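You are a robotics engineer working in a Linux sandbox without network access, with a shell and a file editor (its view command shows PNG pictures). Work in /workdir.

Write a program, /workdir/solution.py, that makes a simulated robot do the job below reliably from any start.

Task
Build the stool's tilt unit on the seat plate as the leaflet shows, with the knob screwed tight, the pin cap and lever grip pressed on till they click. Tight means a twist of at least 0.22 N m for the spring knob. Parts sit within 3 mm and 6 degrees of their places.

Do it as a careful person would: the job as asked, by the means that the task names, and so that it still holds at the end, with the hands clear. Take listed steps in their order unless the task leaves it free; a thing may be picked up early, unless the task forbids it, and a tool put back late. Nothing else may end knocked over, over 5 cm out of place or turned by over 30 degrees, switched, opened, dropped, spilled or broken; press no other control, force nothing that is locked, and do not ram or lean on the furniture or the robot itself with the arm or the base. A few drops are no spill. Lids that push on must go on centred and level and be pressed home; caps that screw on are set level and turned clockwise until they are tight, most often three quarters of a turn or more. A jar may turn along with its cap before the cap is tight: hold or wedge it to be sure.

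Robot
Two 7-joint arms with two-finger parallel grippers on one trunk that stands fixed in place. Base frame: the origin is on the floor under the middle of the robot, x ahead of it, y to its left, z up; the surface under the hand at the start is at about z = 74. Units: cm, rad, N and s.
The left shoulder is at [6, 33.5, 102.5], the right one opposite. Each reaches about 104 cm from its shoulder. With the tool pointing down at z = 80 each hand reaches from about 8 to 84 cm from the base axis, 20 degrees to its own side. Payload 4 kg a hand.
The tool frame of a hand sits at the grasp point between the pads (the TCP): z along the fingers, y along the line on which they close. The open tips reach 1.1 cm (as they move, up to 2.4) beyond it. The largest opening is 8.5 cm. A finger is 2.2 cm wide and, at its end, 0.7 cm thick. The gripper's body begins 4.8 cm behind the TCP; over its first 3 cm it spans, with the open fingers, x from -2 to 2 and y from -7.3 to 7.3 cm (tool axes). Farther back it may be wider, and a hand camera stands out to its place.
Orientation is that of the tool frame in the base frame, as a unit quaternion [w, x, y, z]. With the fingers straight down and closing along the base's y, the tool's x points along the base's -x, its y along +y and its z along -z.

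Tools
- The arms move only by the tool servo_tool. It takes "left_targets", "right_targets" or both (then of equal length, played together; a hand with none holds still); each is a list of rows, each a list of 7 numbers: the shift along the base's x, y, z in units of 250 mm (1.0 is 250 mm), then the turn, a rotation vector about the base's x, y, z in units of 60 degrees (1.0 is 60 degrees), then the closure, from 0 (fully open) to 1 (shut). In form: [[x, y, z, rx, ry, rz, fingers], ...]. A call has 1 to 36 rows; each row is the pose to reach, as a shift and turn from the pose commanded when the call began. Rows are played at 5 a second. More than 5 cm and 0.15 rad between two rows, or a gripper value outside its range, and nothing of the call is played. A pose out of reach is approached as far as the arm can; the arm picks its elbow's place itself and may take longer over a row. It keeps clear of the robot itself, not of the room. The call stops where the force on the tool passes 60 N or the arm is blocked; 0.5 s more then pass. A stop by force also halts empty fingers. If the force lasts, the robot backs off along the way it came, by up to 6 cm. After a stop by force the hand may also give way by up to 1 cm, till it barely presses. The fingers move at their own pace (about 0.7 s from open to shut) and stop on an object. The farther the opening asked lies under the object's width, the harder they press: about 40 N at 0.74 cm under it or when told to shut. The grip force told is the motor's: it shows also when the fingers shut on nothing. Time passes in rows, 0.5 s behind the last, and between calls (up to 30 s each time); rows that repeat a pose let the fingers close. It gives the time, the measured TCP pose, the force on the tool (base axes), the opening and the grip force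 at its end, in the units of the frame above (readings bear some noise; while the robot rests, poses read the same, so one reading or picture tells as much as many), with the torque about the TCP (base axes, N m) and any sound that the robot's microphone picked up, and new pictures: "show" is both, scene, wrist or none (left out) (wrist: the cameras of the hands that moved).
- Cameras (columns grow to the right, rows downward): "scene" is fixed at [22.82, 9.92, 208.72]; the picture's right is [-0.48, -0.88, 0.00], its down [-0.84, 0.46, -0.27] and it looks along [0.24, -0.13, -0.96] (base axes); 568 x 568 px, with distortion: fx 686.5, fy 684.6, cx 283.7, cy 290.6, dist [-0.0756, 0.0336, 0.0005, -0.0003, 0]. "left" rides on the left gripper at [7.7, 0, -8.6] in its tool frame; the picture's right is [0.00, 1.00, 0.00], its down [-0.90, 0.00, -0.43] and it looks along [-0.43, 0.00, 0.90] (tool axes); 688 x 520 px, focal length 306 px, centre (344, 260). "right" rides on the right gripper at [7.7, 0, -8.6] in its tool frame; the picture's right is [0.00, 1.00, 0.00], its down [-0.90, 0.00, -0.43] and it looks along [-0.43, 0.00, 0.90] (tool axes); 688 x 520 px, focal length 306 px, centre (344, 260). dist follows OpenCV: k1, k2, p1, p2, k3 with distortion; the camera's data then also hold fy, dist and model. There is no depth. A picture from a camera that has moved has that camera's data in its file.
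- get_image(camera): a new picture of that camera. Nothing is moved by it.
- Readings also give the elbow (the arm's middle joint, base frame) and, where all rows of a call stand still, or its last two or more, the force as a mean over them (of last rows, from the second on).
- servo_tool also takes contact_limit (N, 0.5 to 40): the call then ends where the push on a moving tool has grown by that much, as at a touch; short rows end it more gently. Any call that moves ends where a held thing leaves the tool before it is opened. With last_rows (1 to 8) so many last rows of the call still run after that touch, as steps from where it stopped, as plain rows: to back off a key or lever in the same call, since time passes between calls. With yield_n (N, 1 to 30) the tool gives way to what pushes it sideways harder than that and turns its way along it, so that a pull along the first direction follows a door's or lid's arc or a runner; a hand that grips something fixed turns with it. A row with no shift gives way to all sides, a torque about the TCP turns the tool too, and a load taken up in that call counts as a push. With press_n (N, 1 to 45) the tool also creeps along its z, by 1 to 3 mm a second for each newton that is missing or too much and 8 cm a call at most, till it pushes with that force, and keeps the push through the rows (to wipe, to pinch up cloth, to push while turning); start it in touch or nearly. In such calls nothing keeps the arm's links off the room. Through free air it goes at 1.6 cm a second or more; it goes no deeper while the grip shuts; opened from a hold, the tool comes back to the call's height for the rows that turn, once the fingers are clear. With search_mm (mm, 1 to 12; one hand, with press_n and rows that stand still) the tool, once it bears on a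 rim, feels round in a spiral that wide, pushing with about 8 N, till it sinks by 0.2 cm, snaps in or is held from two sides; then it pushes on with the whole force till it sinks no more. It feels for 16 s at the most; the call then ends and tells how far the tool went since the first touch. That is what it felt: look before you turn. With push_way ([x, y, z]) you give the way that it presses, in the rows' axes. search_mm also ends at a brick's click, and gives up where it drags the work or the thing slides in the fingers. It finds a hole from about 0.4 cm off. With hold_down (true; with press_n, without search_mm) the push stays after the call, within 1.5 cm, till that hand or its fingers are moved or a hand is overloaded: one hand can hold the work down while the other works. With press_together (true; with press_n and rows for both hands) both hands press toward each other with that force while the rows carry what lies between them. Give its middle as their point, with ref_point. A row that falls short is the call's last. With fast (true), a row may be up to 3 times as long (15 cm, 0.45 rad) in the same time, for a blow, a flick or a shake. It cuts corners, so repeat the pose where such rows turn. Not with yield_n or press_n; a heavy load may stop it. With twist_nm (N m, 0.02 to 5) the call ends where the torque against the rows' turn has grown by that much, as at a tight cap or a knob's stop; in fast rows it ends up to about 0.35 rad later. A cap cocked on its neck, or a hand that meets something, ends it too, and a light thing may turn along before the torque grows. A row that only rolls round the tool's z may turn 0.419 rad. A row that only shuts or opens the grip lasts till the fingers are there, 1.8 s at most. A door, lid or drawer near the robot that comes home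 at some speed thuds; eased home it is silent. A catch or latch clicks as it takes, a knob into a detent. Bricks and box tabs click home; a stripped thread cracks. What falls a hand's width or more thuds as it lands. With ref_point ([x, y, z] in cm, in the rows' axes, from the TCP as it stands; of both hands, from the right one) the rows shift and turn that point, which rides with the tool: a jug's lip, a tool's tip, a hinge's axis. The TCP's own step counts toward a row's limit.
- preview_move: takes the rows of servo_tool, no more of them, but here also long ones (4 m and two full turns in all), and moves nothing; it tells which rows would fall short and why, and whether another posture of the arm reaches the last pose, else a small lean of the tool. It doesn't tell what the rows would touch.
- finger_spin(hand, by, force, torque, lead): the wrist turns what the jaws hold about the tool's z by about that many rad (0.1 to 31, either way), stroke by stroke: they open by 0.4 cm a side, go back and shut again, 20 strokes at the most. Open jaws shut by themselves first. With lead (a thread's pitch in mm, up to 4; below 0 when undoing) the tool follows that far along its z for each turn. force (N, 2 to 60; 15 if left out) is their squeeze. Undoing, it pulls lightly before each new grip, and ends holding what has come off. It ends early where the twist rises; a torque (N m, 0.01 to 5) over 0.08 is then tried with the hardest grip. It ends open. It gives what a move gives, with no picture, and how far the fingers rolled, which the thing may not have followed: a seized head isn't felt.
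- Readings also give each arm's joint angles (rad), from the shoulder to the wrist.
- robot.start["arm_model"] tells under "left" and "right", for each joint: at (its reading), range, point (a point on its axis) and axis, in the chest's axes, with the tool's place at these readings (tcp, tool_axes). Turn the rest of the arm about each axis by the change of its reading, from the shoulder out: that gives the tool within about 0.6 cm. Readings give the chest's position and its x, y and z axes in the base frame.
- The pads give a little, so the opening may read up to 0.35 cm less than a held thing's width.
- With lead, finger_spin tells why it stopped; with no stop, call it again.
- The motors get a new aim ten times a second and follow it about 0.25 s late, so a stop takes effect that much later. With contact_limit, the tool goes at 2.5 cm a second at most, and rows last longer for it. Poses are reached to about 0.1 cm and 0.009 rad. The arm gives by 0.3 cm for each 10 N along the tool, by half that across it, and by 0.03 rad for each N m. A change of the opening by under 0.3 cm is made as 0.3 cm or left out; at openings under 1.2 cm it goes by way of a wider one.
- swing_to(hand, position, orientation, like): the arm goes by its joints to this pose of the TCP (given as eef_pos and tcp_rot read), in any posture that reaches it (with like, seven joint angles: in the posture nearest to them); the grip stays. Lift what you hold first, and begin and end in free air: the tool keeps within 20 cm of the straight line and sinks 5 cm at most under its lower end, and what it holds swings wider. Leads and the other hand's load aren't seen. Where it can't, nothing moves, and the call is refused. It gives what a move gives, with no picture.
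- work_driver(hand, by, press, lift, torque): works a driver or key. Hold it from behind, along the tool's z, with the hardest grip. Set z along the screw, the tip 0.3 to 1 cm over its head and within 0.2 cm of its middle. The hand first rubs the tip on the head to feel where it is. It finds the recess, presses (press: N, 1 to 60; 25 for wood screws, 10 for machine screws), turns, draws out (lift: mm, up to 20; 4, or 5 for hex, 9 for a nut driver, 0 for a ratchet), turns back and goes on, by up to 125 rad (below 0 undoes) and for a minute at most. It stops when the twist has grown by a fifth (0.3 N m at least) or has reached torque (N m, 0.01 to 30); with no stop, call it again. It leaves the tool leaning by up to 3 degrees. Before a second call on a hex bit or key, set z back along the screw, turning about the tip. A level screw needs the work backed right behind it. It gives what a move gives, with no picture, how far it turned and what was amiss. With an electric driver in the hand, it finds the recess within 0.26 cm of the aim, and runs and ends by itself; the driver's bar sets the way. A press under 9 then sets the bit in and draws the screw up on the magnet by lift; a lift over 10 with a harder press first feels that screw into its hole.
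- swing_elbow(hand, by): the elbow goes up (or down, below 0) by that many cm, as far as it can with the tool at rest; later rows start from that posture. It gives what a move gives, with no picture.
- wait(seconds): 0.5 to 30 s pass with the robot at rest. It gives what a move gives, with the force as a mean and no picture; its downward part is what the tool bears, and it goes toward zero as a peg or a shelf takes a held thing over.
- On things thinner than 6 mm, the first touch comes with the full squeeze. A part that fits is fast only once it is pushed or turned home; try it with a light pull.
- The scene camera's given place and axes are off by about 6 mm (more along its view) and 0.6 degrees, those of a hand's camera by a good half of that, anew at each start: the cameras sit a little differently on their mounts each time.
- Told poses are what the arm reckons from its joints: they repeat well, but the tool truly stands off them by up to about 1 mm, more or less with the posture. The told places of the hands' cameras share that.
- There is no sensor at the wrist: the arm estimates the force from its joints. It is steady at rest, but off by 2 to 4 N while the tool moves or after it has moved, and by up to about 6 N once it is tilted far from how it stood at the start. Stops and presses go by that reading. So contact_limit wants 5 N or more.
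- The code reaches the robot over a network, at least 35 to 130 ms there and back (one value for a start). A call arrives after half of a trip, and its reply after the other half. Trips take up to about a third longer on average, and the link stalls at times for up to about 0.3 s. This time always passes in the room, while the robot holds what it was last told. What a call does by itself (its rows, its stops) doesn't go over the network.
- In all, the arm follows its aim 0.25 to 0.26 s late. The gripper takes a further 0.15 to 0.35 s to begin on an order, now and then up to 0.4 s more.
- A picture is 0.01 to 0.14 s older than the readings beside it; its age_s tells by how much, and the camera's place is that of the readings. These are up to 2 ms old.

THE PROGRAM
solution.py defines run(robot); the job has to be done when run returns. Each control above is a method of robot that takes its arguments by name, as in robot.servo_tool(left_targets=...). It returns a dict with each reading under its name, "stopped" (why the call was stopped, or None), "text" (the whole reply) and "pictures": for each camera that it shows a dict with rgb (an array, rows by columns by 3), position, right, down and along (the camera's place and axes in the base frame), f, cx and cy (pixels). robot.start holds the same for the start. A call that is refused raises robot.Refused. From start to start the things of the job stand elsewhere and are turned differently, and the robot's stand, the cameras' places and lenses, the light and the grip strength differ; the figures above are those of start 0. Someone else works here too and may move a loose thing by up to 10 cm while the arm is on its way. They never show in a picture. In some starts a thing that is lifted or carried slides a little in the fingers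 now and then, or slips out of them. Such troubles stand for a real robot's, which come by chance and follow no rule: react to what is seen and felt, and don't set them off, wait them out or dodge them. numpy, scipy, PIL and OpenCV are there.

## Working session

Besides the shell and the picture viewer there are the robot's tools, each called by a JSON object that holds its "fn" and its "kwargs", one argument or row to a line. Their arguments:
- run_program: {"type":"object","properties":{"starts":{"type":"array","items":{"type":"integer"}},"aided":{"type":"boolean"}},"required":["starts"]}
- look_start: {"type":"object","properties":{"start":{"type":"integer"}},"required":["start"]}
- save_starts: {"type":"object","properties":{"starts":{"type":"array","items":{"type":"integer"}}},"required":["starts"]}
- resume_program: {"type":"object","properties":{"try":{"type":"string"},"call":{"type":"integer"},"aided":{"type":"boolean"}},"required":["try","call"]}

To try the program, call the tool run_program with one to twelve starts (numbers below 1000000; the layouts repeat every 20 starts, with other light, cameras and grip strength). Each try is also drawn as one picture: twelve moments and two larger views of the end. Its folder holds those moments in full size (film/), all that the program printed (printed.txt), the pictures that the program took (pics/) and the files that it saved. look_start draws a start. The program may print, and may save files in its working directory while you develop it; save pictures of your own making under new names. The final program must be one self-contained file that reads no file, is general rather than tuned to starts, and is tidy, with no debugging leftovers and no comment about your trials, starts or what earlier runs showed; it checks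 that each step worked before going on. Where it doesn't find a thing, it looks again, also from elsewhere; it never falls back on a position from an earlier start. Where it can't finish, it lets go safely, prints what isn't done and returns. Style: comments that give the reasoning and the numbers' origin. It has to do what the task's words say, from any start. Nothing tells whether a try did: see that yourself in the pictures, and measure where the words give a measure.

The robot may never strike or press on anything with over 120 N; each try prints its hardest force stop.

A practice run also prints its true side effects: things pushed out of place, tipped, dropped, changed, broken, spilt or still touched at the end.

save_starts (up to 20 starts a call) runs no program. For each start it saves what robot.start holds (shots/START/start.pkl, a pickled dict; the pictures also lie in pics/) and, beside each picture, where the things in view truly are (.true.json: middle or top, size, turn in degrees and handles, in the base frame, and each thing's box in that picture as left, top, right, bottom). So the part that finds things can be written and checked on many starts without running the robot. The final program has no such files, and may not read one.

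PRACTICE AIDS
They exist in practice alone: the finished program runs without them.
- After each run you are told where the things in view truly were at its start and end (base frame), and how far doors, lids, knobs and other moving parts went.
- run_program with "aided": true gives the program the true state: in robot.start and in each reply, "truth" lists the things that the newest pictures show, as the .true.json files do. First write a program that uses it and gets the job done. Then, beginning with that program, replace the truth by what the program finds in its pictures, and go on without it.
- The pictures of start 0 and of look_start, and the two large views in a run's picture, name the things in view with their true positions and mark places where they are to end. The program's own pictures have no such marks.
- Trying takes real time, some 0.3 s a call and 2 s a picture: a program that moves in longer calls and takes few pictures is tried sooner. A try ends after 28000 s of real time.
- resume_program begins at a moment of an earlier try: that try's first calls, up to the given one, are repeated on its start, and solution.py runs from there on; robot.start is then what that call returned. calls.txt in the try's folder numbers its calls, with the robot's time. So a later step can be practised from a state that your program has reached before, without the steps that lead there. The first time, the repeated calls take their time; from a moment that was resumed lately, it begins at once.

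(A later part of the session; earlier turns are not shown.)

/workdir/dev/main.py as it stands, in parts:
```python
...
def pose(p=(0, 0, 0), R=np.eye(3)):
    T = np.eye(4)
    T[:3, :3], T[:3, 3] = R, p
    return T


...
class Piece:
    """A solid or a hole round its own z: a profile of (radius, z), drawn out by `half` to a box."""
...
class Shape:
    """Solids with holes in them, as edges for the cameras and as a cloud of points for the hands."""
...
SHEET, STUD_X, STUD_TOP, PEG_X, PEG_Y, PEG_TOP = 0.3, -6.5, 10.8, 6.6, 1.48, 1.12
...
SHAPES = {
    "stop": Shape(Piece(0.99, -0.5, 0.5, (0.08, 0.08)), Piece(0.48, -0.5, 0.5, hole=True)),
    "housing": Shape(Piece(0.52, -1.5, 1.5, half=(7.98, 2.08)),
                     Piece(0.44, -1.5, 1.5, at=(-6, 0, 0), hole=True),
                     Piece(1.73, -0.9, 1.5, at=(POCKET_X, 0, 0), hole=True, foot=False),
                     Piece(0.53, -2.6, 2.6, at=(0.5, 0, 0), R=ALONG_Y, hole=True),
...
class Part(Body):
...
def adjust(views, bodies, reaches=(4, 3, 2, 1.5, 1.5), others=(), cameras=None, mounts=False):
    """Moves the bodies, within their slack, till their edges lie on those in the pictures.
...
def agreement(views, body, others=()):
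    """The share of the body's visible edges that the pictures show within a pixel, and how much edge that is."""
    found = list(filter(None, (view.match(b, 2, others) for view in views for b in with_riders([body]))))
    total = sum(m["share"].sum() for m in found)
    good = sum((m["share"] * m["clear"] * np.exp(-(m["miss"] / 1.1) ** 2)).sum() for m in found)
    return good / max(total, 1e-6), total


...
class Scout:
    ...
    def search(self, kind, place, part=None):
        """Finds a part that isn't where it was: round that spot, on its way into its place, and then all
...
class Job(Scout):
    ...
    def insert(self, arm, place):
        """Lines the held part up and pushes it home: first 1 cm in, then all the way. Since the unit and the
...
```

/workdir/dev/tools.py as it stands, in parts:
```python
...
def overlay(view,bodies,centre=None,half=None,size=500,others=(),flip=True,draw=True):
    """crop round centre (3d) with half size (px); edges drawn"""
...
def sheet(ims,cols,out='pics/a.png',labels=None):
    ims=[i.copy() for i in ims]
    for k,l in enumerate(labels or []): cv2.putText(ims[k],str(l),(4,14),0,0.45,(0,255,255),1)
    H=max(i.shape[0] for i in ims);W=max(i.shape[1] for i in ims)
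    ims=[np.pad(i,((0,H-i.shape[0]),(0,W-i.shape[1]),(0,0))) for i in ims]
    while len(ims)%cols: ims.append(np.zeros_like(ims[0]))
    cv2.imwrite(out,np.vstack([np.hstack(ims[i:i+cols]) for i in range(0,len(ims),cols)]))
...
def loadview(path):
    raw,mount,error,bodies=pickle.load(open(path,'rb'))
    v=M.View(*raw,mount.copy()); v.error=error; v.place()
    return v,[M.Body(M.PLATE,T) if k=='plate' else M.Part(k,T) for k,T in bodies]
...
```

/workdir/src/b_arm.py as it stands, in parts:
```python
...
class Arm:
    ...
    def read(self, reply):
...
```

```bash
cd /workdir && sed -n 790,860p runs/026_start45/log.txt | grep -vE "^right_|^chest|elbow|joint" | cut -c1-240; echo ......; sed -n 1215,1300p runs/026_start42/log.txt | grep -vE "^right_|^chest|elbow|joint" | cut -c1-240; cat runs/026_start45/notes.txt | cut -c1-200 | sed -n '121,300p' | grep -vE "\] (unit|held) "
```

```text
## 49 servo_tool {'left_targets': '7 rows to [-0.33, -1.21, -2.17, 0.0, 0.0, 0.0, 0.51]', 'contact_limit': 10} stopped=None
t: 136.4
left_eef_pos: [46.94, 26.75, 77.75]
left_tcp_rot: [-0.208, -0.586, 0.767, -0.157]
left_wrist_force: [-1.8, 1.0, 0.0]
left_moment: [-0.17, -0.33, 0.08]
left_gripper_width: 4.22
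left_grasp_force: 0.0
## 50 servo_tool {'left_targets': '3 rows to [0.0, 0.0, 0.0, 0.0, 0.0, 0.0, 0.79]'} stopped=stopped in row 3 (left hand): the held thing left the tool; the commanded pose is now the measured one
t: 138.8
left_eef_pos: [46.96, 26.76, 77.77]
left_tcp_rot: [-0.208, -0.586, 0.767, -0.158]
left_wrist_force: [-1.9, 0.9, 0.1]
left_mean force: [-1.95, 0.92, 0.07]
left_moment: [-0.16, -0.35, 0.08]
left_gripper_width: 1.92
left_grasp_force: 2.3
stopped in row 3 (left hand): the held thing left the tool; the commanded pose is now the measured one
## 51 servo_tool {'left_targets': '3 rows to [0.0, 0.0, 1.5, 0.0, 0.0, 0.0, 0.79]'} stopped=stopped in row 3 (left hand): the held thing left the tool; the commanded pose is now the measured one
t: 140.2
left_eef_pos: [46.93, 26.75, 79.31]
left_tcp_rot: [-0.207, -0.587, 0.767, -0.157]
left_wrist_force: [-2.4, 1.6, 0.6]
left_moment: [-0.11, -0.49, -0.17]
left_gripper_width: 2.69
left_grasp_force: 0.0
stopped in row 3 (left hand): the held thing left the tool; the commanded pose is now the measured one
## 52 servo_tool {'left_targets': '3 rows to [0.0, 0.0, 0.0, 0.0, 0.0, 0.0, 0.67]'} stopped=None
t: 141.7
......
## 74 servo_tool {'left_targets': '6 rows to [-0.63, -0.58, -2.35, -0.0, 0.0, 0.0, 0.51]', 'contact_limit': 10} stopped=None
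t: 187.4
left_eef_pos: [50.45, 20.87, 77.76]
left_tcp_rot: [-0.161, -0.357, 0.918, -0.065]
left_wrist_force: [0.8, -0.2, -1.5]
left_moment: [0.02, 0.11, 0.16]
left_gripper_width: 4.2
left_grasp_force: 0.1
## 75 servo_tool {'left_targets': '3 rows to [0.0, 0.0, 0.0, 0.0, 0.0, 0.0, 0.79]'} stopped=stopped in row 3 (left hand): the held thing left the tool; the commanded pose is now the measured one
t: 189.6
left_eef_pos: [50.46, 20.86, 77.78]
left_tcp_rot: [-0.161, -0.357, 0.918, -0.065]
left_wrist_force: [0.8, -0.1, -1.5]
left_mean force: [0.81, -0.15, -1.49]
left_moment: [0.01, 0.1, 0.16]
left_gripper_width: 1.93
left_grasp_force: 2.7
stopped in row 3 (left hand): the held thing left the tool; the commanded pose is now the measured one
## 76 servo_tool {'left_targets': '3 rows to [0.0, 0.0, 1.5, 0.0, 0.0, 0.0, 0.79]'} stopped=stopped in row 3 (left hand): the held thing left the tool; the commanded pose is now the measured one
t: 191.0
left_eef_pos: [50.48, 20.87, 79.3]
left_tcp_rot: [-0.16, -0.357, 0.918, -0.065]
left_wrist_force: [1.2, -1.2, -1.1]
left_moment: [0.1, 0.25, -0.15]
left_gripper_width: 1.89
left_grasp_force: 1.1
stopped in row 3 (left hand): the held thing left the tool; the commanded pose is now the measured one
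## 77 servo_tool {'left_targets': '18 rows to [13.97, -13.15, 1.41, 9.86, -3.93, 62.44, 0.79]'} stopped=None
t: 195.3
left_eef_pos: [64.44, 7.7, 80.63]
left_tcp_rot: [0.044, 0.791, -0.605, 0.076]
left_wrist_force: [0.3, -1.5, -1.4]
left_moment: [0.05, 0.11, 0.07]
left_gripper_width: 1.78
left_grasp_force: 0.0
[200 552s] sight pin in hand [ 0.01 -0.01  0.01] [-0.06  0.16 -0.11] 0.72 short 0.05 <o200>
[203 560s] placed pin [ 0.02 -0.02 -0.01] 0.42 0.65 <o203>
[203 560s] == STEP 5 pin cap 
[203 560s] plan cap right 2.82 [-0.99  0.    2.39] [-0.94  0.    0.34] True 
[208 583s] hover cap [ 0.   -0.1  -0.02] 0.71 <o208>
[211 589s] grip 1.73 1.78 35.2 [-1.2 -0.2  0.5] 
[214 600s] carried [-0.05 -0.03 -0.01] 0.25 [ 0.08  1.   -0.41  1.16  0.01  0.92 -1.87] 
[218 623s] back [-0.    0.07  0.03] [-3.7  2.1  1. ] 
[219 624s] sight cap in hand [ 0.   -0.03  0.01] [0.01 0.68 0.03] 0.58 short 3.71 <o219>
[221 628s] sight cap in hand [-0.   -0.01  0.  ] [0.   0.5  0.02] 0.61 short 1.78 <o221>
[223 637s] in 0 [-1.8 -4.4 -0.2] None 1.66 [] 
[224 638s] sight cap in hand [-0.01  0.   -0.  ] [0.   0.38 0.01] 0.56 short 0.0 <o224>
[227 650s] placed cap [-0.01  0.05 -0.07] 0.55 0.76 <o227>
[232 658s] back [-0.03 -0.05 -0.  ] [-0.2  0.8  0.2] 
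[233 669s] squeeze 10 [ 0.06 -0.15  0.02] [0.19 0.14 0.08] [-3.7 10.4  4.3] [-3.8 -9.5  3.3] [] None 
[234 679s] squeeze 20 [ 0.03 -0.03  0.02] [0.05 0.15 0.03] [-7.9 20.4  7. ] [ -6.1 -19.5   6.2] ['heard: snap'] None 
[235 690s] squeeze 2 [-0.07  0.05 -0.03] [-0.23 -0.1  -0.08] [-1.4  2.9  1.7] [-1.1  0.3  0. ] [] None 
[243 740s] == STEP 6 lift sleeve 
[243 741s] plan sleeve right 1.14 [-0.46  0.    2.99] [ 0.17  0.   -0.98] True 
[248 753s] hover sleeve [ 0.05 -0.03 -0.03] 0.7 <o248>
[251 760s] grip 3.36 3.4 34.1 [ 0.8 -0.1 -1. ] 
[254 770s] carried [-0.02 -0.   -0.  ] 0.1 [ 0.44  1.07 -0.14  0.68  0.04  1.25  0.53] 
[255 771s] sight sleeve in hand [ 0.1 -0.   0.1] [0.08 0.91 0.02] 0.68 short 4.97 <o255>
[257 775s] sight sleeve in hand [-0.01  0.    0.01] [-0.02  0.14 -0.  ] 0.75 short 2.93 <o257>
[259 789s] in 0 [0.9 1.7 6.2] None 3.33 [] 
[260 790s] sight sleeve in hand [0.02 0.   0.02] [-0.08  0.81 -0.01] 0.68 short 0.25 <o260>
[263 800s] placed sleeve [ 0.   -0.09 -0.04] 0.53 0.66 <o263>
[263 800s] == STEP 7 spring seat 
[263 801s] plan seat right 1.26 [0.   0.   1.72] [ 0.  0. -1.] True 
[267 808s] hover seat [-0.   -0.06  0.03] 0.71 <o267>
[270 814s] grip 3.78 3.78 34.8 [1.4 0.3 0.6] 
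[273 825s] carried [-0.04  0.   -0.03] 0.12 [ 0.39  0.97 -0.61  0.88  0.5   1.41  0.19] 
[274 826s] sight seat in hand [0.11 0.01 0.1 ] [-0.03  1.07  0.  ] 0.61 short 9.02 <o274>
[276 830s] sight seat in hand [ 0.   -0.    0.01] [-0.01 -0.1   0.  ] 0.61 short 7.07 <o276>
[278 839s] in 5.5 [1.9 2.4 1.8] None 3.65 [] 
[279 840s] sight seat in hand [-0.01  0.   -0.  ] [0.03 0.68 0.  ] 0.62 short 5.32 <o279>
[281 863s] in 0 [1.6 1.6 2.9] stopped in row 17 (right hand): the force on the tool changed by as much as was asked; the commanded pose now lies on the row's line, as far along as the tool got 3.65 ["
[282 864s] sight seat in hand [0.01 0.01 0.02] [ 0.03  0.52 -0.  ] 0.61 short 0.27 <o282>
[285 871s] placed seat [-0.03 -0.    0.11] 0.91 0.68 <o285>
[285 871s] == STEP 8 spring 
[285 871s] plan spring right 0.91 [-0.57  0.    2.44] [ 0.34  0.   -0.94] True 
[289 878s] hover spring [-0.02 -0.02  0.04] 0.56 <o289>
[292 885s] grip 3.04 3.05 36.4 [ 1.6 -0.4 -0.2] 
[295 899s] carried [ 0.01  0.   -0.04] 0.28 [ 0.    0.93 -1.11  1.34  0.86  1.01 -0.07] 
[296 900s] sight spring in hand [0.01 0.01 0.  ] [ 0.05 -0.28  0.02] 0.65 short 8.34 <o296>
[298 904s] sight spring in hand [ 0.   -0.   -0.01] [0.14 0.05 0.05] 0.71 short 6.27 <o298>
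[300 908s] in 4.7 [-1.1  0.   0. ] None 3.04 [] 
[301 909s] sight spring in hand [ 0.15 -0.   -0.17] [-0.08 -2.17 -0.02] 0.72 short 4.62 <o301>
[303 917s] in 0 [0.6 0.4 2. ] stopped in row 15 (right hand): the force on the tool changed by as much as was asked; the commanded pose now lies on the row's line, as far along as the tool got 3.04 ["
[304 919s] sight spring in hand [-0.02  0.01 -0.02] [-0.1  -1.67 -0.04] 0.7 short 0.41 <o304>
[306 924s] sight spring in hand [ 0. -0. -0.] [ 0.08 -0.4   0.03] 0.68 short 1.03 <o306>
[308 930s] in 0 [-0.2  1.   1.1] stopped in row 5 (right hand): the force on the tool changed by as much as was asked; the commanded pose now lies on the row's line, as far along as the tool got 3.04 
[309 932s] sight spring in hand [-0.02  0.01 -0.01] [-0.17 -0.89 -0.08] 0.74 short 0.43 <o309>
[311 938s] sight spring in hand [ 0. -0. -0.] [-0.06 -0.22 -0.03] 0.7 short 1.08 <o311>
[313 945s] in 0 [-0.7  0.4 -0.6] stopped in row 3 (right hand): the force on the tool changed by as much as was asked; the commanded pose now lies on the row's line, as far along as the tool got 3.01 
[314 946s] sight spring in hand [-0.02  0.   -0.02] [-0.03 -1.4  -0.03] 0.67 short 0.99 <o314>
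[316 949s] sight spring in hand [-0. -0. -0.] [ 0.02 -0.24 -0.01] 0.7 short 1.63 <o316>
[318 957s] in 0 [-0.6 -0.1  0.2] stopped in row 7 (right hand): the force on the tool changed by as much as was asked; the commanded pose now lies on the row's line, as far along as the tool got 3.01 
[319 958s] sight spring in hand [-0.01 -0.   -0.01] [ 0.03 -0.83  0.02] 0.72 short 0.41 <o319>
[321 963s] sight spring in hand [-0. -0. -0.] [ 0.01 -0.05  0.01] 0.67 short 0.98 <o321>
[323 973s] in 0 [-1.7 -0.4  2. ] stopped in row 5 (right hand): the force on the tool changed by as much as was asked; the commanded pose now lies on the row's line, as far along as the tool got 3.01 
[324 974s] sight spring in hand [-0.01 -0.   -0.01] [-0.02 -1.23 -0.01] 0.69 short 0.39 <o324>
[326 979s] sight spring in hand [ 0.  0. -0.] [ 0.07 -0.03  0.04] 0.7 short 0.99 <o326>
[328 987s] in 0 [-2.   0.5  2.4] stopped in row 3 (right hand): the force on the tool changed by as much as was asked; the commanded pose now lies on the row's line, as far along as the tool got 3.01 
[329 988s] sight spring in hand [ 0. -0. -0.] [ 0.09 -0.1   0.05] 0.66 short 0.98 <o329>
[331 993s] sight spring in hand [ 0. -0. -0.] [-0.01 -0.01 -0.02] 0.63 short 1.53 <o331>
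[333 1001s] in 0 [-1.4  0.3  0.8] stopped in row 5 (right hand): the force on the tool changed by as much as was asked; the commanded pose now lies on the row's line, as far along as the tool got 3.01
[334 1002s] sight spring in hand [ 0.03 -0.02  0.01] [0.29 0.75 0.15] 0.59 short 1.01 <o334>
[335 1008s] TROUBLE the spring does not go in [[], []] 
[338 1020s] carried [-0.01 -0.09 -0.03] 0.47 [ 0.14  1.08 -0.3   0.92  0.66  1.2  -1.71] 
[339 1023s] put [ 0.04 -0.11  0.12] [ 0.4 -0.8  2.9] 
[357 1073s] search spring 0.64 [-0.13  0.39 -0.44] [-0. -0.  1.] 
[357 1073s] plan spring right 0.9 [-0.57  0.    2.44] [ 0.34  0.   -0.94] True 
[361 1081s] hover spring [-0.   -0.02  0.  ] 0.6 <o361>
[364 1087s] grip 3.07 3.05 35.8 [ 2.  -0.4  1.3] 
[367 1099s] carried [ 0.05 -0.03  0.01] 0.19 [-0.    0.94 -1.13  1.33  0.87  1.03 -0.08] 
[368 1100s] sight spring in hand [-0.02  0.01 -0.02] [-0.05 -0.4  -0.02] 0.63 short 8.37 <o368>
[370 1103s] sight spring in hand [-0.    0.   -0.01] [0.1  0.26 0.03] 0.65 short 6.34 <o370>
[372 1107s] in 4.7 [0.4 0.1 0. ] None 3.07 [] 
[373 1108s] sight spring in hand [ 0.01 -0.   -0.  ] [-0.12 -0.25 -0.05] 0.64 short 4.5 <o373>
[375 1116s] in 0 [-0.4  0.1  5.6] None 3.07 [] 
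[376 1117s] sight spring in hand [ 0.01  0.   -0.01] [-0.12 -0.86 -0.04] 0.57 short 0.15 <o376>
[379 1127s] placed spring [0.1  0.04 0.38] 0.64 0.65 <o379>
[379 1127s] == STEP 9 disc 
[379 1127s] plan disc right 0.83 [0.   0.   1.69] [ 0.34  0.   -0.94] True 
[383 1132s] hover disc [-0.15 -0.03 -0.04] 0.87 <o383>
[386 1138s] grip 3.55 3.58 36.2 [1.  0.3 1.6] 
[389 1150s] carried [ 0.02 -0.05 -0.01] 0.15 [ 0.09  0.84 -0.83  1.39  0.61  0.83  0.08] 
[390 1151s] sight disc in hand [-0.01 -0.01 -0.  ] [-0.01 -0.05 -0.01] 0.75 short 4.37 <o390>
[392 1154s] sight disc in hand [0.01 0.   0.01] [-0.01  0.3  -0.  ] 0.71 short 2.27 <o392>
[394 1162s] in 0 [-1.   0.9  1.8] stopped in row 10 (right hand): the force on the tool changed by as much as was asked; the commanded pose now lies on the row's line, as far along as the tool got 3.5
[395 1164s] sight disc in hand [-0.    0.01  0.  ] [-0.02  0.06 -0.01] 0.67 short 0.04 <o395>
[398 1171s] placed disc [0.04 0.   0.02] 0.19 0.81 <o398>
[398 1171s] == STEP 10 knob 
[398 1172s] plan knob right 0.94 [-0.34  0.    1.19] [ 0.34  0.   -0.94] [-15.    7.    1.3] 
[402 1177s] hover knob [-0.11 -0.11  0.02] 0.43 <o402>
[405 1183s] grip 4.61 4.55 38.4 [0.5 0.2 0.4] 
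[409 1197s] carried [0.01 0.01 0.02] 0.16 [ 0.82  0.82 -0.1   1.55  0.54  0.55 -1.05] 
[410 1200s] put [0.02 0.02 0.02] [ 0.8 -0.6  2.6] 
[424 1234s] search knob 0.54 [ 0.05  0.05 -0.04] [-0.  0.  1.] 
[424 1234s] plan knob left 0.55 [0.   0.   1.02] [ 0.  0. -1.] True 
[429 1250s] hover knob [ 0.02  0.11 -0.01] 0.44 <o429>
[432 1256s] grip 4.51 4.55 33.7 [-0.6 -1.1 -0.3] 
[435 1264s] carried [-0.02  0.04  0.02] 0.16 [ 0.21  0.91 -0.72  1.07  0.57  1.35  1.5 ] 
[439 1296s] steady [ 0.04 -0.02 -0.1 ] [-4.5 -2.   9.2] 
```

```bash
cd /workdir && cat runs/026_start45/notes.txt | cut -c1-200 | sed -n '301,400p' | grep -vE "\] (unit|held) "; grep -h "placed" runs/026_*/notes.txt | cut -c1-100 | sort -k4,4 -s; cat dev/tools.py dev/mont.py
```

```text
[440 1297s] sight knob in hand [-0.  0.  0.] [-0.06  1.35  0.02] 0.46 short 3.19 <o440>
[442 1307s] sight knob in hand [-0. -0.  0.] [0.01 0.48 0.  ] 0.48 short 1.28 <o442>
[444 1322s] in 0 [ 0.3 -0.5  2. ] None 4.51 [] 
[445 1323s] sight knob in hand [0. 0. 0.] [-0.    1.25  0.02] 0.51 short -0.11 <o445>
[448 1624s] spin 0.77 [ 0.8 -1.5 -0.6] 6.69 ['fingers rolled: 13.963', 'strokes: 5'] 
[449 1911s] spin 0.56 [ 0.  -0.2 -0.2] 6.66 ['fingers rolled: 12.566', 'strokes: 5'] 
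[450 2237s] spin 0.44 [-1.  -0.1 -0.8] 6.66 ['fingers rolled: 11.432', 'strokes: 6', 'stopped: the twist at the wrist rose to the torque asked for'] 
[452 2250s] TROUBLE the knob did not come tight at the end of its thread [[], []] 
[471 2293s] search knob 0.56 [ 0.11  0.02 -0.32] [-0.01  0.03  1.  ] 
[471 2293s] plan knob left 0.55 [0.   0.   0.97] [ 0.  0. -1.] True 
[475 2301s] hover knob [-0.02  0.06 -0.01] 0.48 <o475>
[478 2308s] grip 4.54 4.55 37.1 [-2.4 -1.   0.9] 
[482 2393s] steady [ 0.05  0.05 -0.11] [-4.2 -1.5  9.2] 
[483 2394s] sight knob in hand [-0.08 -0.02 -0.06] [-0.08 -0.32 -0.  ] 0.43 short -0.82 <o483>
[484 2445s] spin 0.09 [-0.3 -1.1 -1.2] 6.75 ['fingers rolled: 0.017', 'strokes: 2', 'stopped: the twist at the wrist rose to the torque asked for'] 
[487 2459s] placed knob [-0.03  0.05  0.02] 0.73 0.46 <o487>
[489 2464s] == STEP 11 lever rod 
[489 2464s] plan rod right 0.82 [-1.88  0.    1.67] [-0.98  0.    0.17] True 
[494 2481s] hover rod [ 0.    0.1  -0.04] 0.68 <o494>
[497 2487s] grip 0.77 0.78 41.1 [-0.2 -1.3 -0.1] 
[500 2496s] carried [-0.07 -0.04  0.  ] 0.19 [ 0.09  1.06 -0.42  1.02  0.29  0.94 -1.99] 
[504 2515s] back [-0.03  0.03  0.02] [-1.   2.   1.3] 
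[505 2516s] sight rod in hand [-0.04 -0.01 -0.05] [-0.01  0.53 -0.07] 0.43 short 6.78 <o505>
[507 2520s] sight rod in hand [ 0.01 -0.08  0.01] [0.02 0.09 0.16] 0.51 short 4.78 <o507>
[509 2527s] in 3.2 [2.7 0.7 0.1] None 0.77 [] 
[510 2528s] sight rod in hand [-0.01 -0.01 -0.01] [ 0.03 -0.55  0.14] 0.5 short 2.96 <o510>
[512 2544s] in 0 [ 1.2 -3.1  3. ] None 0.77 [] 
[513 2545s] sight rod in hand [-0.   -0.02  0.  ] [ 0.03 -0.41  0.18] 0.54 short -0.13 <o513>
[516 2555s] placed rod [ 0.03 -0.13  0.16] 0.47 0.4 <o516>
[518 2557s] == STEP 12 lever grip 
[518 2558s] plan grip right 1.19 [0.63 0.   2.13] [-0.98  0.    0.17] True 
[523 2576s] hover grip [ 0.12 -0.06  0.01] 0.81 <o523>
[526 2582s] grip 1.76 1.76 41.2 [ 0.1 -0.3  0. ] 
[528 2591s] carried [-0.05  0.02 -0.02] 0.17 [ 0.05  1.14 -0.47  0.81  0.26  1.19 -1.91] 
[532 2618s] back [0.05 0.11 0.  ] [-1.7  2.7  0.3] 
[533 2619s] sight grip in hand [0.03 0.   0.02] [0.   0.25 0.02] 0.92 short 4.61 <o533>
[535 2637s] sight grip in hand [0. 0. 0.] [0.01 0.05 0.05] 0.87 short 2.66 <o535>
[537 2665s] in 0 [ 0.1 -5.5  0.4] None 1.76 [] 
[538 2666s] sight grip in hand [-0.  0. -0.] [-0.   -0.03 -0.01] 0.86 short -0.02 <o538>
[541 2691s] placed grip [ 0.04 -0.08  0.05] 1.13 0.89 <o541>
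[546 2737s] back [-0.04 -0.07 -0.02] [-1.2 -1.4 -0.5] 
[547 2751s] squeeze 10 [-0.02 -0.1   0.03] [0.27 0.18 0.1 ] [-5.1 11.6  2.3] [ 0.  -7.7  0.7] [] None 
[548 2766s] squeeze 20 [ 0.02 -0.04  0.01] [0.15 0.04 0.01] [-8.8 21.8  4.6] [ -0.8 -17.2   1.4] [] None 
[549 2781s] squeeze 25 [ 0.1  -0.01 -0.02] [0.05 0.03 0.02] [-10.8  27.6   6.4] [ -0.8 -22.1   1.6] [] None 
[550 2795s] squeeze 30 [ 0.25 -0.12  0.03] [ 0.17 -0.01  0.03] [-9.1 31.7  5. ] [ -1.8 -27.7   3.5] ['heard: snap'] None 
[551 2808s] squeeze 2 [-0.3   0.08 -0.02] [-0.53 -0.13 -0.01] [ 0.3  1.7 -0.3] [-1.3 -2.1  0.4] [] None 
[559 2849s] ALL DONE 
[259 711s] placed cap [-0.09  0.07 -0.07] 0.71 0.78 <o259>
[247 732s] placed cap [-0.02 -0.04 -0.07] 0.15 0.75 <o247>
[227 650s] placed cap [-0.01  0.05 -0.07] 0.55 0.76 <o227>
[358 1025s] placed disc [ 0.    0.02 -0.  ] 0.14 0.81 <o358>
[352 1096s] placed disc [-0.11  0.02  0.04] 0.13 0.84 <o352>
[398 1171s] placed disc [0.04 0.   0.02] 0.19 0.81 <o398>
[499 2498s] placed grip [ 0.11 -0.17  0.03] 1.26 0.86 <o499>
[444 2378s] placed grip [ 0.14  0.02 -0.15] 1.1 0.87 <o444>
[541 2691s] placed grip [ 0.04 -0.08  0.05] 1.13 0.89 <o541>
[213 561s] placed housing [-0.07  0.02  0.05] 0.13 0.93 <o213>
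[201 577s] placed housing [-0.06  0.05 -0.02] 0.07 0.81 <o201>
[181 495s] placed housing [ 0.05 -0.02  0.07] 0.1 0.77 <o181>
[445 2331s] placed knob [-0.    0.01 -0.02] 0.83 0.38 <o445>
[378 2085s] placed knob [ 0.02 -0.    0.04] 0.76 0.48 <o378>
[487 2459s] placed knob [-0.03  0.05  0.02] 0.73 0.46 <o487>
[235 624s] placed pin [ 0.03 -0.11 -0.06] 0.04 0.67 <o235>
[223 643s] placed pin [ 0.01  0.09 -0.12] 0.21 0.65 <o223>
[203 560s] placed pin [ 0.02 -0.02 -0.01] 0.42 0.65 <o203>
[474 2417s] placed rod [ 0.08  0.09 -0.12] 0.79 0.5 <o474>
[407 2185s] placed rod [ 0.01  0.32 -0.55] 1.11 0.35 <o407>
[419 2227s] placed rod [0.08 0.01 0.02] 0.77 0.57 <o419>
[516 2555s] placed rod [ 0.03 -0.13  0.16] 0.47 0.4 <o516>
[316 913s] placed seat [0.06 0.05 0.12] 0.73 0.7 <o316>
[306 961s] placed seat [0.03 0.07 0.16] 1.01 0.64 <o306>
[285 871s] placed seat [-0.03 -0.    0.11] 0.91 0.68 <o285>
[294 855s] placed sleeve [0.04 0.01 0.02] 0.43 0.68 <o294>
[284 902s] placed sleeve [-0.01 -0.06 -0.08] 0.36 0.66 <o284>
[263 800s] placed sleeve [ 0.   -0.09 -0.04] 0.53 0.66 <o263>
[339 976s] placed spring [-0.   -0.01  0.31] 1.05 0.6 <o339>
[328 1020s] placed spring [0.02 0.04 0.29] 0.52 0.63 <o328>
[379 1127s] placed spring [0.1  0.04 0.38] 0.64 0.65 <o379>
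[129 364s] placed stop [-0.04 -0.03  0.17] 0.32 0.75 <o129>
[169 450s] placed stop [0.04 0.01 0.08] 0.21 0.8 <o169>
[189 495s] placed stop [-0.02 -0.03  0.02] 0.4 0.8 <o189>
[68 239s] placed stop [-0.04 -0.07 -0.05] 0.06 0.74 <o068>
[135 380s] placed stop [-0.04  0.07 -0.05] 0.09 0.71 <o135>
[176 495s] placed stop [ 0.04 -0.03 -0.04] 0.26 0.79 <o176>
[93 294s] placed stop [ 0.02  0.02 -0.  ] 0.07 0.74 <o093>
[112 338s] placed stop [0.03 0.   0.05] 0.55 0.84 <o112>
[131 380s] placed stop [ 0.   -0.02  0.06] 0.46 0.78 <o131>
import sys,pickle,cv2,numpy as np
sys.path.insert(0,'/workdir/dev')
import main as M
np.set_printoptions(suppress=True,linewidth=200,precision=3)
def overlay(view,bodies,centre=None,half=None,size=500,others=(),flip=True,draw=True):
    """crop round centre (3d) with half size (px); edges drawn"""
    if centre is None: centre=bodies[0].T[:3,3]
    c=view.pixel(np.array(centre,float))
    if half is None: half=1.25*bodies[0].shape.radius*view.f[0]/max(M.apply(view.back,centre)[2],3)
    s=size/(2*half)
    A=np.array([[s,0,size/2-s*c[0]],[0,s,size/2-s*c[1]]])
    im=cv2.warpAffine(view.rgb[...,::-1],A,(size,size),flags=cv2.INTER_CUBIC)
    for b in bodies if draw else ():
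        m=view.match(b,2,[*bodies,*others])
        if m is None: continue
        for uv,cl,mi in zip(m['uv'],m['clear'],m['miss']):
            p=A@np.r_[uv,1]; good=cl*np.exp(-(mi/1.1)**2)
            cv2.circle(im,(int(p[0]*8),int(p[1]*8)),8,(0,255,0) if good>0.5 else (255,0,255),-1,cv2.LINE_AA,3)
    return np.ascontiguousarray(im[::-1,::-1]) if flip else im
def sheet(ims,cols,out='pics/a.png',labels=None):
    ims=[i.copy() for i in ims]
    for k,l in enumerate(labels or []): cv2.putText(ims[k],str(l),(4,14),0,0.45,(0,255,255),1)
    H=max(i.shape[0] for i in ims);W=max(i.shape[1] for i in ims)
    ims=[np.pad(i,((0,H-i.shape[0]),(0,W-i.shape[1]),(0,0))) for i in ims]
    while len(ims)%cols: ims.append(np.zeros_like(ims[0]))
    cv2.imwrite(out,np.vstack([np.hstack(ims[i:i+cols]) for i in range(0,len(ims),cols)]))
import json,glob,os,re
NAMES={'rubber stop':'stop','rocker housing':'housing','pivot pin':'pin','lift sleeve':'sleeve','spring seat':'seat','coil spring':'spring','spring disc':'disc','lever rod':'rod','pin cap':'cap','spring knob':'knob','lever grip':'grip'}
def truth(start):
    out=[]
    for f in glob.glob(f'/workdir/shots/{start%20}/pics/*.true.json'):
        for t in json.load(open(f))['things']:
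            if t['name'] in NAMES and not any(o['centre']==t['centre'] for o in out): out.append(dict(t,kind=NAMES[t['name']]))
    return out
def survey(d):
    raws,touch=pickle.load(open(d+'/survey.pkl','rb'))
    c=d+'/cal.pkl'
    if not os.path.exists(c):
        mounts={h:np.zeros(6) for h in M.HANDS}
        views=[M.View(p,h,w,mounts[h]) for p,h,w in raws]
        plate=M.Body(M.Shape(M.PLATE.solids[0]), M.find_plate(views[:1], 75.2), (1, 1, 0.3, 1e-4, 1e-4, 0.05))
        M.adjust(views[:1], [plate], (12, 8, 6, 4, 3, 2), cameras=M.MOUNT_SLACK)
        plate.T[2, 3], plate.slack[2] = touch, 0.001
        M.adjust(views, [plate], (20, 16, 12, 8, 6, 4, 3), cameras=M.ARM_SLACK, mounts=True)
        plate.shape = M.PLATE
        M.adjust(views, [plate], (4, 3, 2, 2, 1.5, 1.5), cameras=M.ARM_SLACK, mounts=True)
        pickle.dump((mounts,[v.error for v in views],plate.T),open(c,'wb'))
    mounts,errors,T=pickle.load(open(c,'rb'))
    views=[M.View(p,h,w,mounts[h]) for p,h,w in raws]
    for v,e in zip(views,errors): v.error=e; v.place()
    pl=M.Body(M.PLATE,T); pl.home=T.copy()
    return views,pl,int(d.split('start')[-1])
SURVEYS=sorted(glob.glob('/workdir/runs/01[01]_start*'))
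def load(path):
    class U(pickle.Unpickler):
        def persistent_load(u,k): return None if k in('view','robot') else getattr(M,k) if k in('PLATE','LEAFLET') else M.SHAPES[k]
    return U(open(path,'rb')).load()
def loadview(path):
    raw,mount,error,bodies=pickle.load(open(path,'rb'))
    v=M.View(*raw,mount.copy()); v.error=error; v.place()
    return v,[M.Body(M.PLATE,T) if k=='plate' else M.Part(k,T) for k,T in bodies]
def loadviews(path):
    out=[]
    for raw,mount,error in pickle.load(open(path,'rb')):
        v=M.View(*raw,mount.copy()); v.error=error; v.place(); out.append(v)
    return out
import sys,pickle,cv2,numpy as np
# usage: mont.py out cols flip files...
out,cols,flip=sys.argv[1],int(sys.argv[2]),int(sys.argv[3])
ims=[]
for f in sys.argv[4:]:
    im=pickle.load(open(f,'rb'))['rgb'][...,::-1] if f.endswith('pkl') else cv2.imread(f)
    im=np.ascontiguousarray(im[::-1,::-1] if flip else im)
    cv2.putText(im,f.split('/')[-1],(5,15),0,0.5,(0,255,255),1); ims.append(im)
H=max(i.shape[0] for i in ims);W=max(i.shape[1] for i in ims)
ims=[np.pad(i,((0,H-i.shape[0]),(0,W-i.shape[1]),(0,0))) for i in ims]
while len(ims)%cols: ims.append(np.zeros_like(ims[0]))
cv2.imwrite(out,np.vstack([np.hstack(ims[i:i+cols]) for i in range(0,len(ims),cols)]))
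```

```bash
cd /workdir && cat > t16.py <<'E'
import sys; sys.path.insert(0,'dev')
from tools import *
ims=[]
for f in ['runs/026_start45/v379.pkl','runs/026_start45/v304.pkl','runs/026_start45/v298.pkl','runs/026_start45/v301.pkl','runs/026_start45/v285.pkl','runs/026_start45/v398.pkl']:
    v,b=loadview(f)
    ims.append(overlay(v,b,half=75,size=500))
sheet(ims,3,labels=['placed','304','298','301','seat','disc'])
E
python t16.py
```

```text
(no output)
```

View /workdir/pics/a.png

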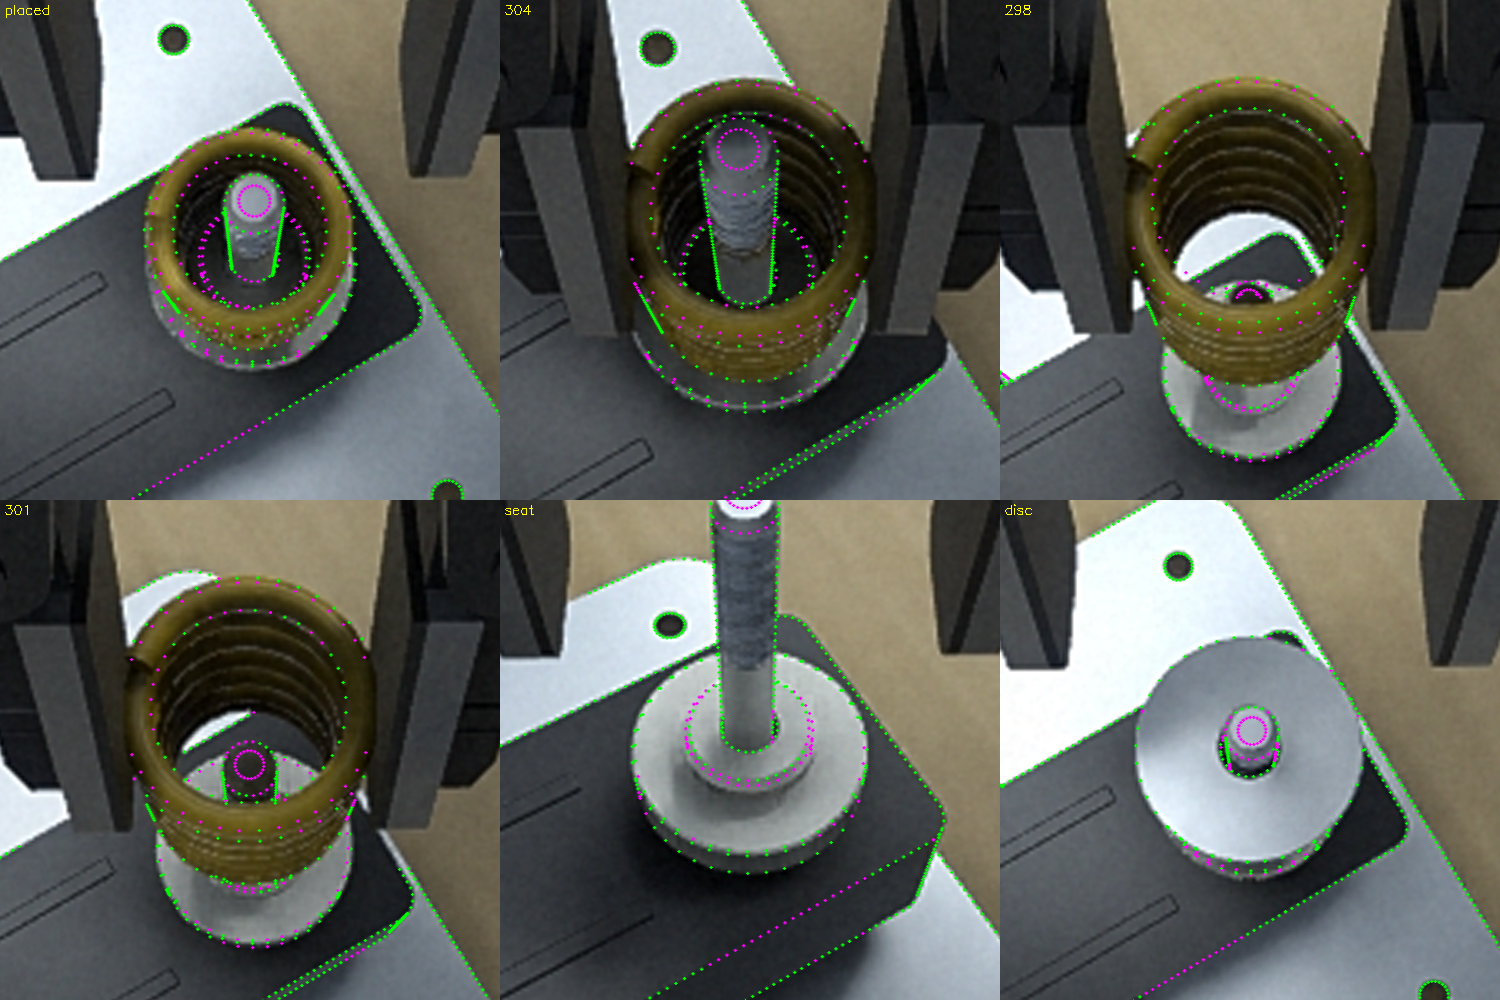

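```bash
cd /workdir && for d in runs/026_*; do ls -l --time-style=full-iso $d/notes.txt $d/o00* $d/o04* 2>/dev/null| awk '{print $6,$7,$9}' | head -3; tail -1 $d/notes.txt; done; cat > t17.py <<'E'
import sys,glob; sys.path.insert(0,'dev')
from tools import *
import main as M
from main import *
files={'spring':['runs/026_start45/v379.pkl','runs/026_start40/v339.pkl','runs/026_start42/v328.pkl']}
for ro,ri,top,bev in [(1.52,1.1,1.8,0.1),(1.55,1.1,1.8,0.1),(1.55,1.1,1.9,0.12),(1.55,1.1,2.0,0.15),(1.56,1.12,1.9,0.12),(1.58,1.12,1.8,0.12)]:
    M.SHAPES['spring']=Shape(Piece(ro, -2, top, (0.3, bev)), Piece(ri, -2, top, hole=True, foot=False))
    out=[]
    for f in files['spring']:
        v,b=loadview(f)
        pl=b[1]
        T=pl.T@pose([STUD_X,0,7.2])
        p=Part('spring',T,(0.15,0.15,0.15,0.01,0.01,0.02))
        adjust([v],[p],(4,3,2,1.5),b[1:])
        out.append(np.r_[p.T[:3,3]-T[:3,3],agreement([v],p,b[1:])[0]].round(2))
    print(ro,ri,top,bev,*out)
E
python t17.py
```

```text
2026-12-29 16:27:36.921776471 runs/026_start40/notes.txt
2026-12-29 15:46:40.568672088 runs/026_start40/o047_hover.jpg
[517 2631s] ALL DONE 
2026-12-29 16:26:30.841774056 runs/026_start42/notes.txt
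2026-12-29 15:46:37.130863933 runs/026_start42/o047_hover.jpg
[462 2566s] ALL DONE 
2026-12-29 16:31:15.289784452 runs/026_start45/notes.txt
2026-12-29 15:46:42.065132758 runs/026_start45/o047_hover.jpg
[559 2849s] ALL DONE 
1.52 1.1 1.8 0.1 [0.09 0.05 0.32 0.64] [-0.   -0.02  0.24  0.6 ] [0.02 0.04 0.19 0.65]
1.55 1.1 1.8 0.1 [0.07 0.03 0.21 0.58] [-0.02 -0.01  0.09  0.59] [ 0.01  0.03 -0.05  0.57]
1.55 1.1 1.9 0.12 [0.07 0.03 0.18 0.57] [-0.02 -0.01  0.03  0.58] [ 0.01  0.03 -0.11  0.56]
1.55 1.1 2.0 0.15 [0.07 0.04 0.17 0.56] [-0.03 -0.01 -0.07  0.57] [-0.    0.05 -0.03  0.51]
1.56 1.12 1.9 0.12 [0.06 0.02 0.09 0.58] [-0.04 -0.02 -0.08  0.59] [-0.01  0.03 -0.12  0.57]
1.58 1.12 1.8 0.12 [0.05 0.01 0.06 0.57] [-0.05 -0.01 -0.11  0.58] [-0.01  0.03 -0.2   0.53]
```

```bash
cd /workdir && python - <<'E'
import re
for d,ns in (('026_start40',[50,51,71,72,113,114,136,137]),('026_start42',[143,144]),('026_start45',[100,101,140,141])):
    t=open(f'runs/{d}/log.txt').read().split('## ')[1:]
    for b in t:
        n=int(b.split()[0])
        if n in ns:
            h='left' if 'left_targets' in b.split('\n')[0] else 'right'
            print(d,b.split('\n')[0][:130], re.search(r't: (\S+)',b)[1], re.search(h+r'_gripper_width: (\S+)',b)[1], re.search(h+r'_grasp_force: (\S+)',b)[1], 'heard' in b)
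E
grep -h " grip [0-9.]* 1.98" runs/0[12]*/notes.txt | head -30
```

```text
026_start40 50 servo_tool {'left_targets': '3 rows to [0.0, 0.0, 0.0, 0.0, 0.0, 0.0, 0.79]'} stopped=stopped in row 3 (left hand): the held th 135.7 2.63 0.7 False
026_start40 51 servo_tool {'left_targets': '3 rows to [0.0, 0.0, 0.0, 0.0, 0.0, 0.0, 0.51]'} stopped=None 137.4 4.22 0.0 False
026_start40 71 servo_tool {'left_targets': '3 rows to [0.0, 0.0, 0.0, 0.0, 0.0, 0.0, 0.79]'} stopped=stopped in row 3 (left hand): the held th 182.7 2.41 1.7 False
026_start40 72 servo_tool {'left_targets': '3 rows to [0.0, 0.0, 0.0, 0.0, 0.0, 0.0, 0.51]'} stopped=None 184.3 4.22 0.0 False
026_start40 113 servo_tool {'left_targets': '3 rows to [0.0, 0.0, 0.0, 0.0, 0.0, 0.0, 0.79]'} stopped=stopped in row 3 (left hand): the held t 277.3 1.89 4.6 False
026_start40 114 servo_tool {'left_targets': '3 rows to [0.0, 0.0, 1.5, 0.0, 0.0, 0.0, 0.79]'} stopped=None 278.5 1.89 5.0 False
026_start40 136 servo_tool {'left_targets': '3 rows to [0.0, 0.0, 0.0, 0.0, 0.0, 0.0, 0.79]'} stopped=stopped in row 3 (left hand): the held t 312.5 2.15 0.0 False
026_start40 137 servo_tool {'left_targets': '3 rows to [0.0, 0.0, 0.0, 0.0, 0.0, 0.0, 0.51]'} stopped=None 314.3 4.14 0.1 False
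026_start42 143 servo_tool {'right_targets': '3 rows to [0.0, 0.0, 0.0, 0.0, 0.0, 0.0, 0.79]'} stopped=stopped in row 3 (right hand): the held 341.0 2.69 0.1 False
026_start42 144 servo_tool {'right_targets': '3 rows to [0.0, 0.0, 0.0, 0.0, 0.0, 0.0, 0.51]'} stopped=None 342.8 4.2 0.1 False
026_start45 100 servo_tool {'left_targets': '3 rows to [0.0, 0.0, 0.0, 0.0, 0.0, 0.0, 0.79]'} stopped=stopped in row 3 (left hand): the held t 243.6 1.92 4.4 False
026_start45 101 servo_tool {'left_targets': '3 rows to [0.0, 0.0, 1.5, 0.0, 0.0, 0.0, 0.79]'} stopped=None 244.9 1.92 4.6 False
026_start45 140 servo_tool {'left_targets': '18 rows to [2.87, -17.66, 8.91, 0.53, -0.51, 0.45, 0.51]'} stopped=stopped in row 8 (left hand):  308.9 4.16 0.0 False
026_start45 141 servo_tool {'left_targets': '3 rows to [0.0, 0.0, 0.0, 0.0, 0.0, 0.0, 0.29]'} stopped=None 310.4 5.95 0.0 False
[49 143s] grip 1.92 1.98 3.6 [-0.8  1.6  3.1] 
[66 183s] grip 1.88 1.98 3.0 [-0.7  1.4  2.1] 
[82 213s] grip 1.92 1.98 3.5 [ 0.  -0.4  1.8] 
[50 181s] grip 2.63 1.98 0.7 [ 1.3 -0.3  0. ] 
[71 228s] grip 2.41 1.98 1.7 [ 0.6 -0.5 -0.2] 
[92 275s] grip 1.78 1.98 0.0 [ 2.5 -1.  -0.2] 
[113 317s] grip 1.89 1.98 4.6 [ 1.9  0.1 -0.4] 
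[136 375s] grip 2.15 1.98 0.0 [ 0.7 -0.9 -0.6] 
[157 417s] grip 1.89 1.98 3.4 [2.6 0.9 1.4] 
[177 468s] grip 1.92 1.98 3.9 [ 0.9 -0.4  0.3] 
[50 178s] grip 1.93 1.98 3.7 [-0.2 -1.  -0.6] 
[75 257s] grip 1.93 1.98 2.7 [ 0.8 -0.1 -1.5] 
[102 308s] grip 1.75 1.98 0.2 [ 0.2 -1.3  0. ] 
[123 349s] grip 1.89 1.98 3.1 [-0.5 -0.3 -1.5] 
[143 408s] grip 2.69 1.98 0.1 [ 0.1 -0.4  0.3] 
[164 462s] grip 1.89 1.98 4.2 [-0.7  0.   0.9] 
[50 182s] grip 1.92 1.98 2.3 [-1.9  0.9  0.1] 
[76 237s] grip 1.82 1.98 3.6 [-2.4 -0.2  1.5] 
[100 309s] grip 1.92 1.98 4.4 [-1.3  0.3 -0.2] 
[119 350s] grip 1.92 1.98 4.9 [-0.4 -1.5 -0.9] 
```

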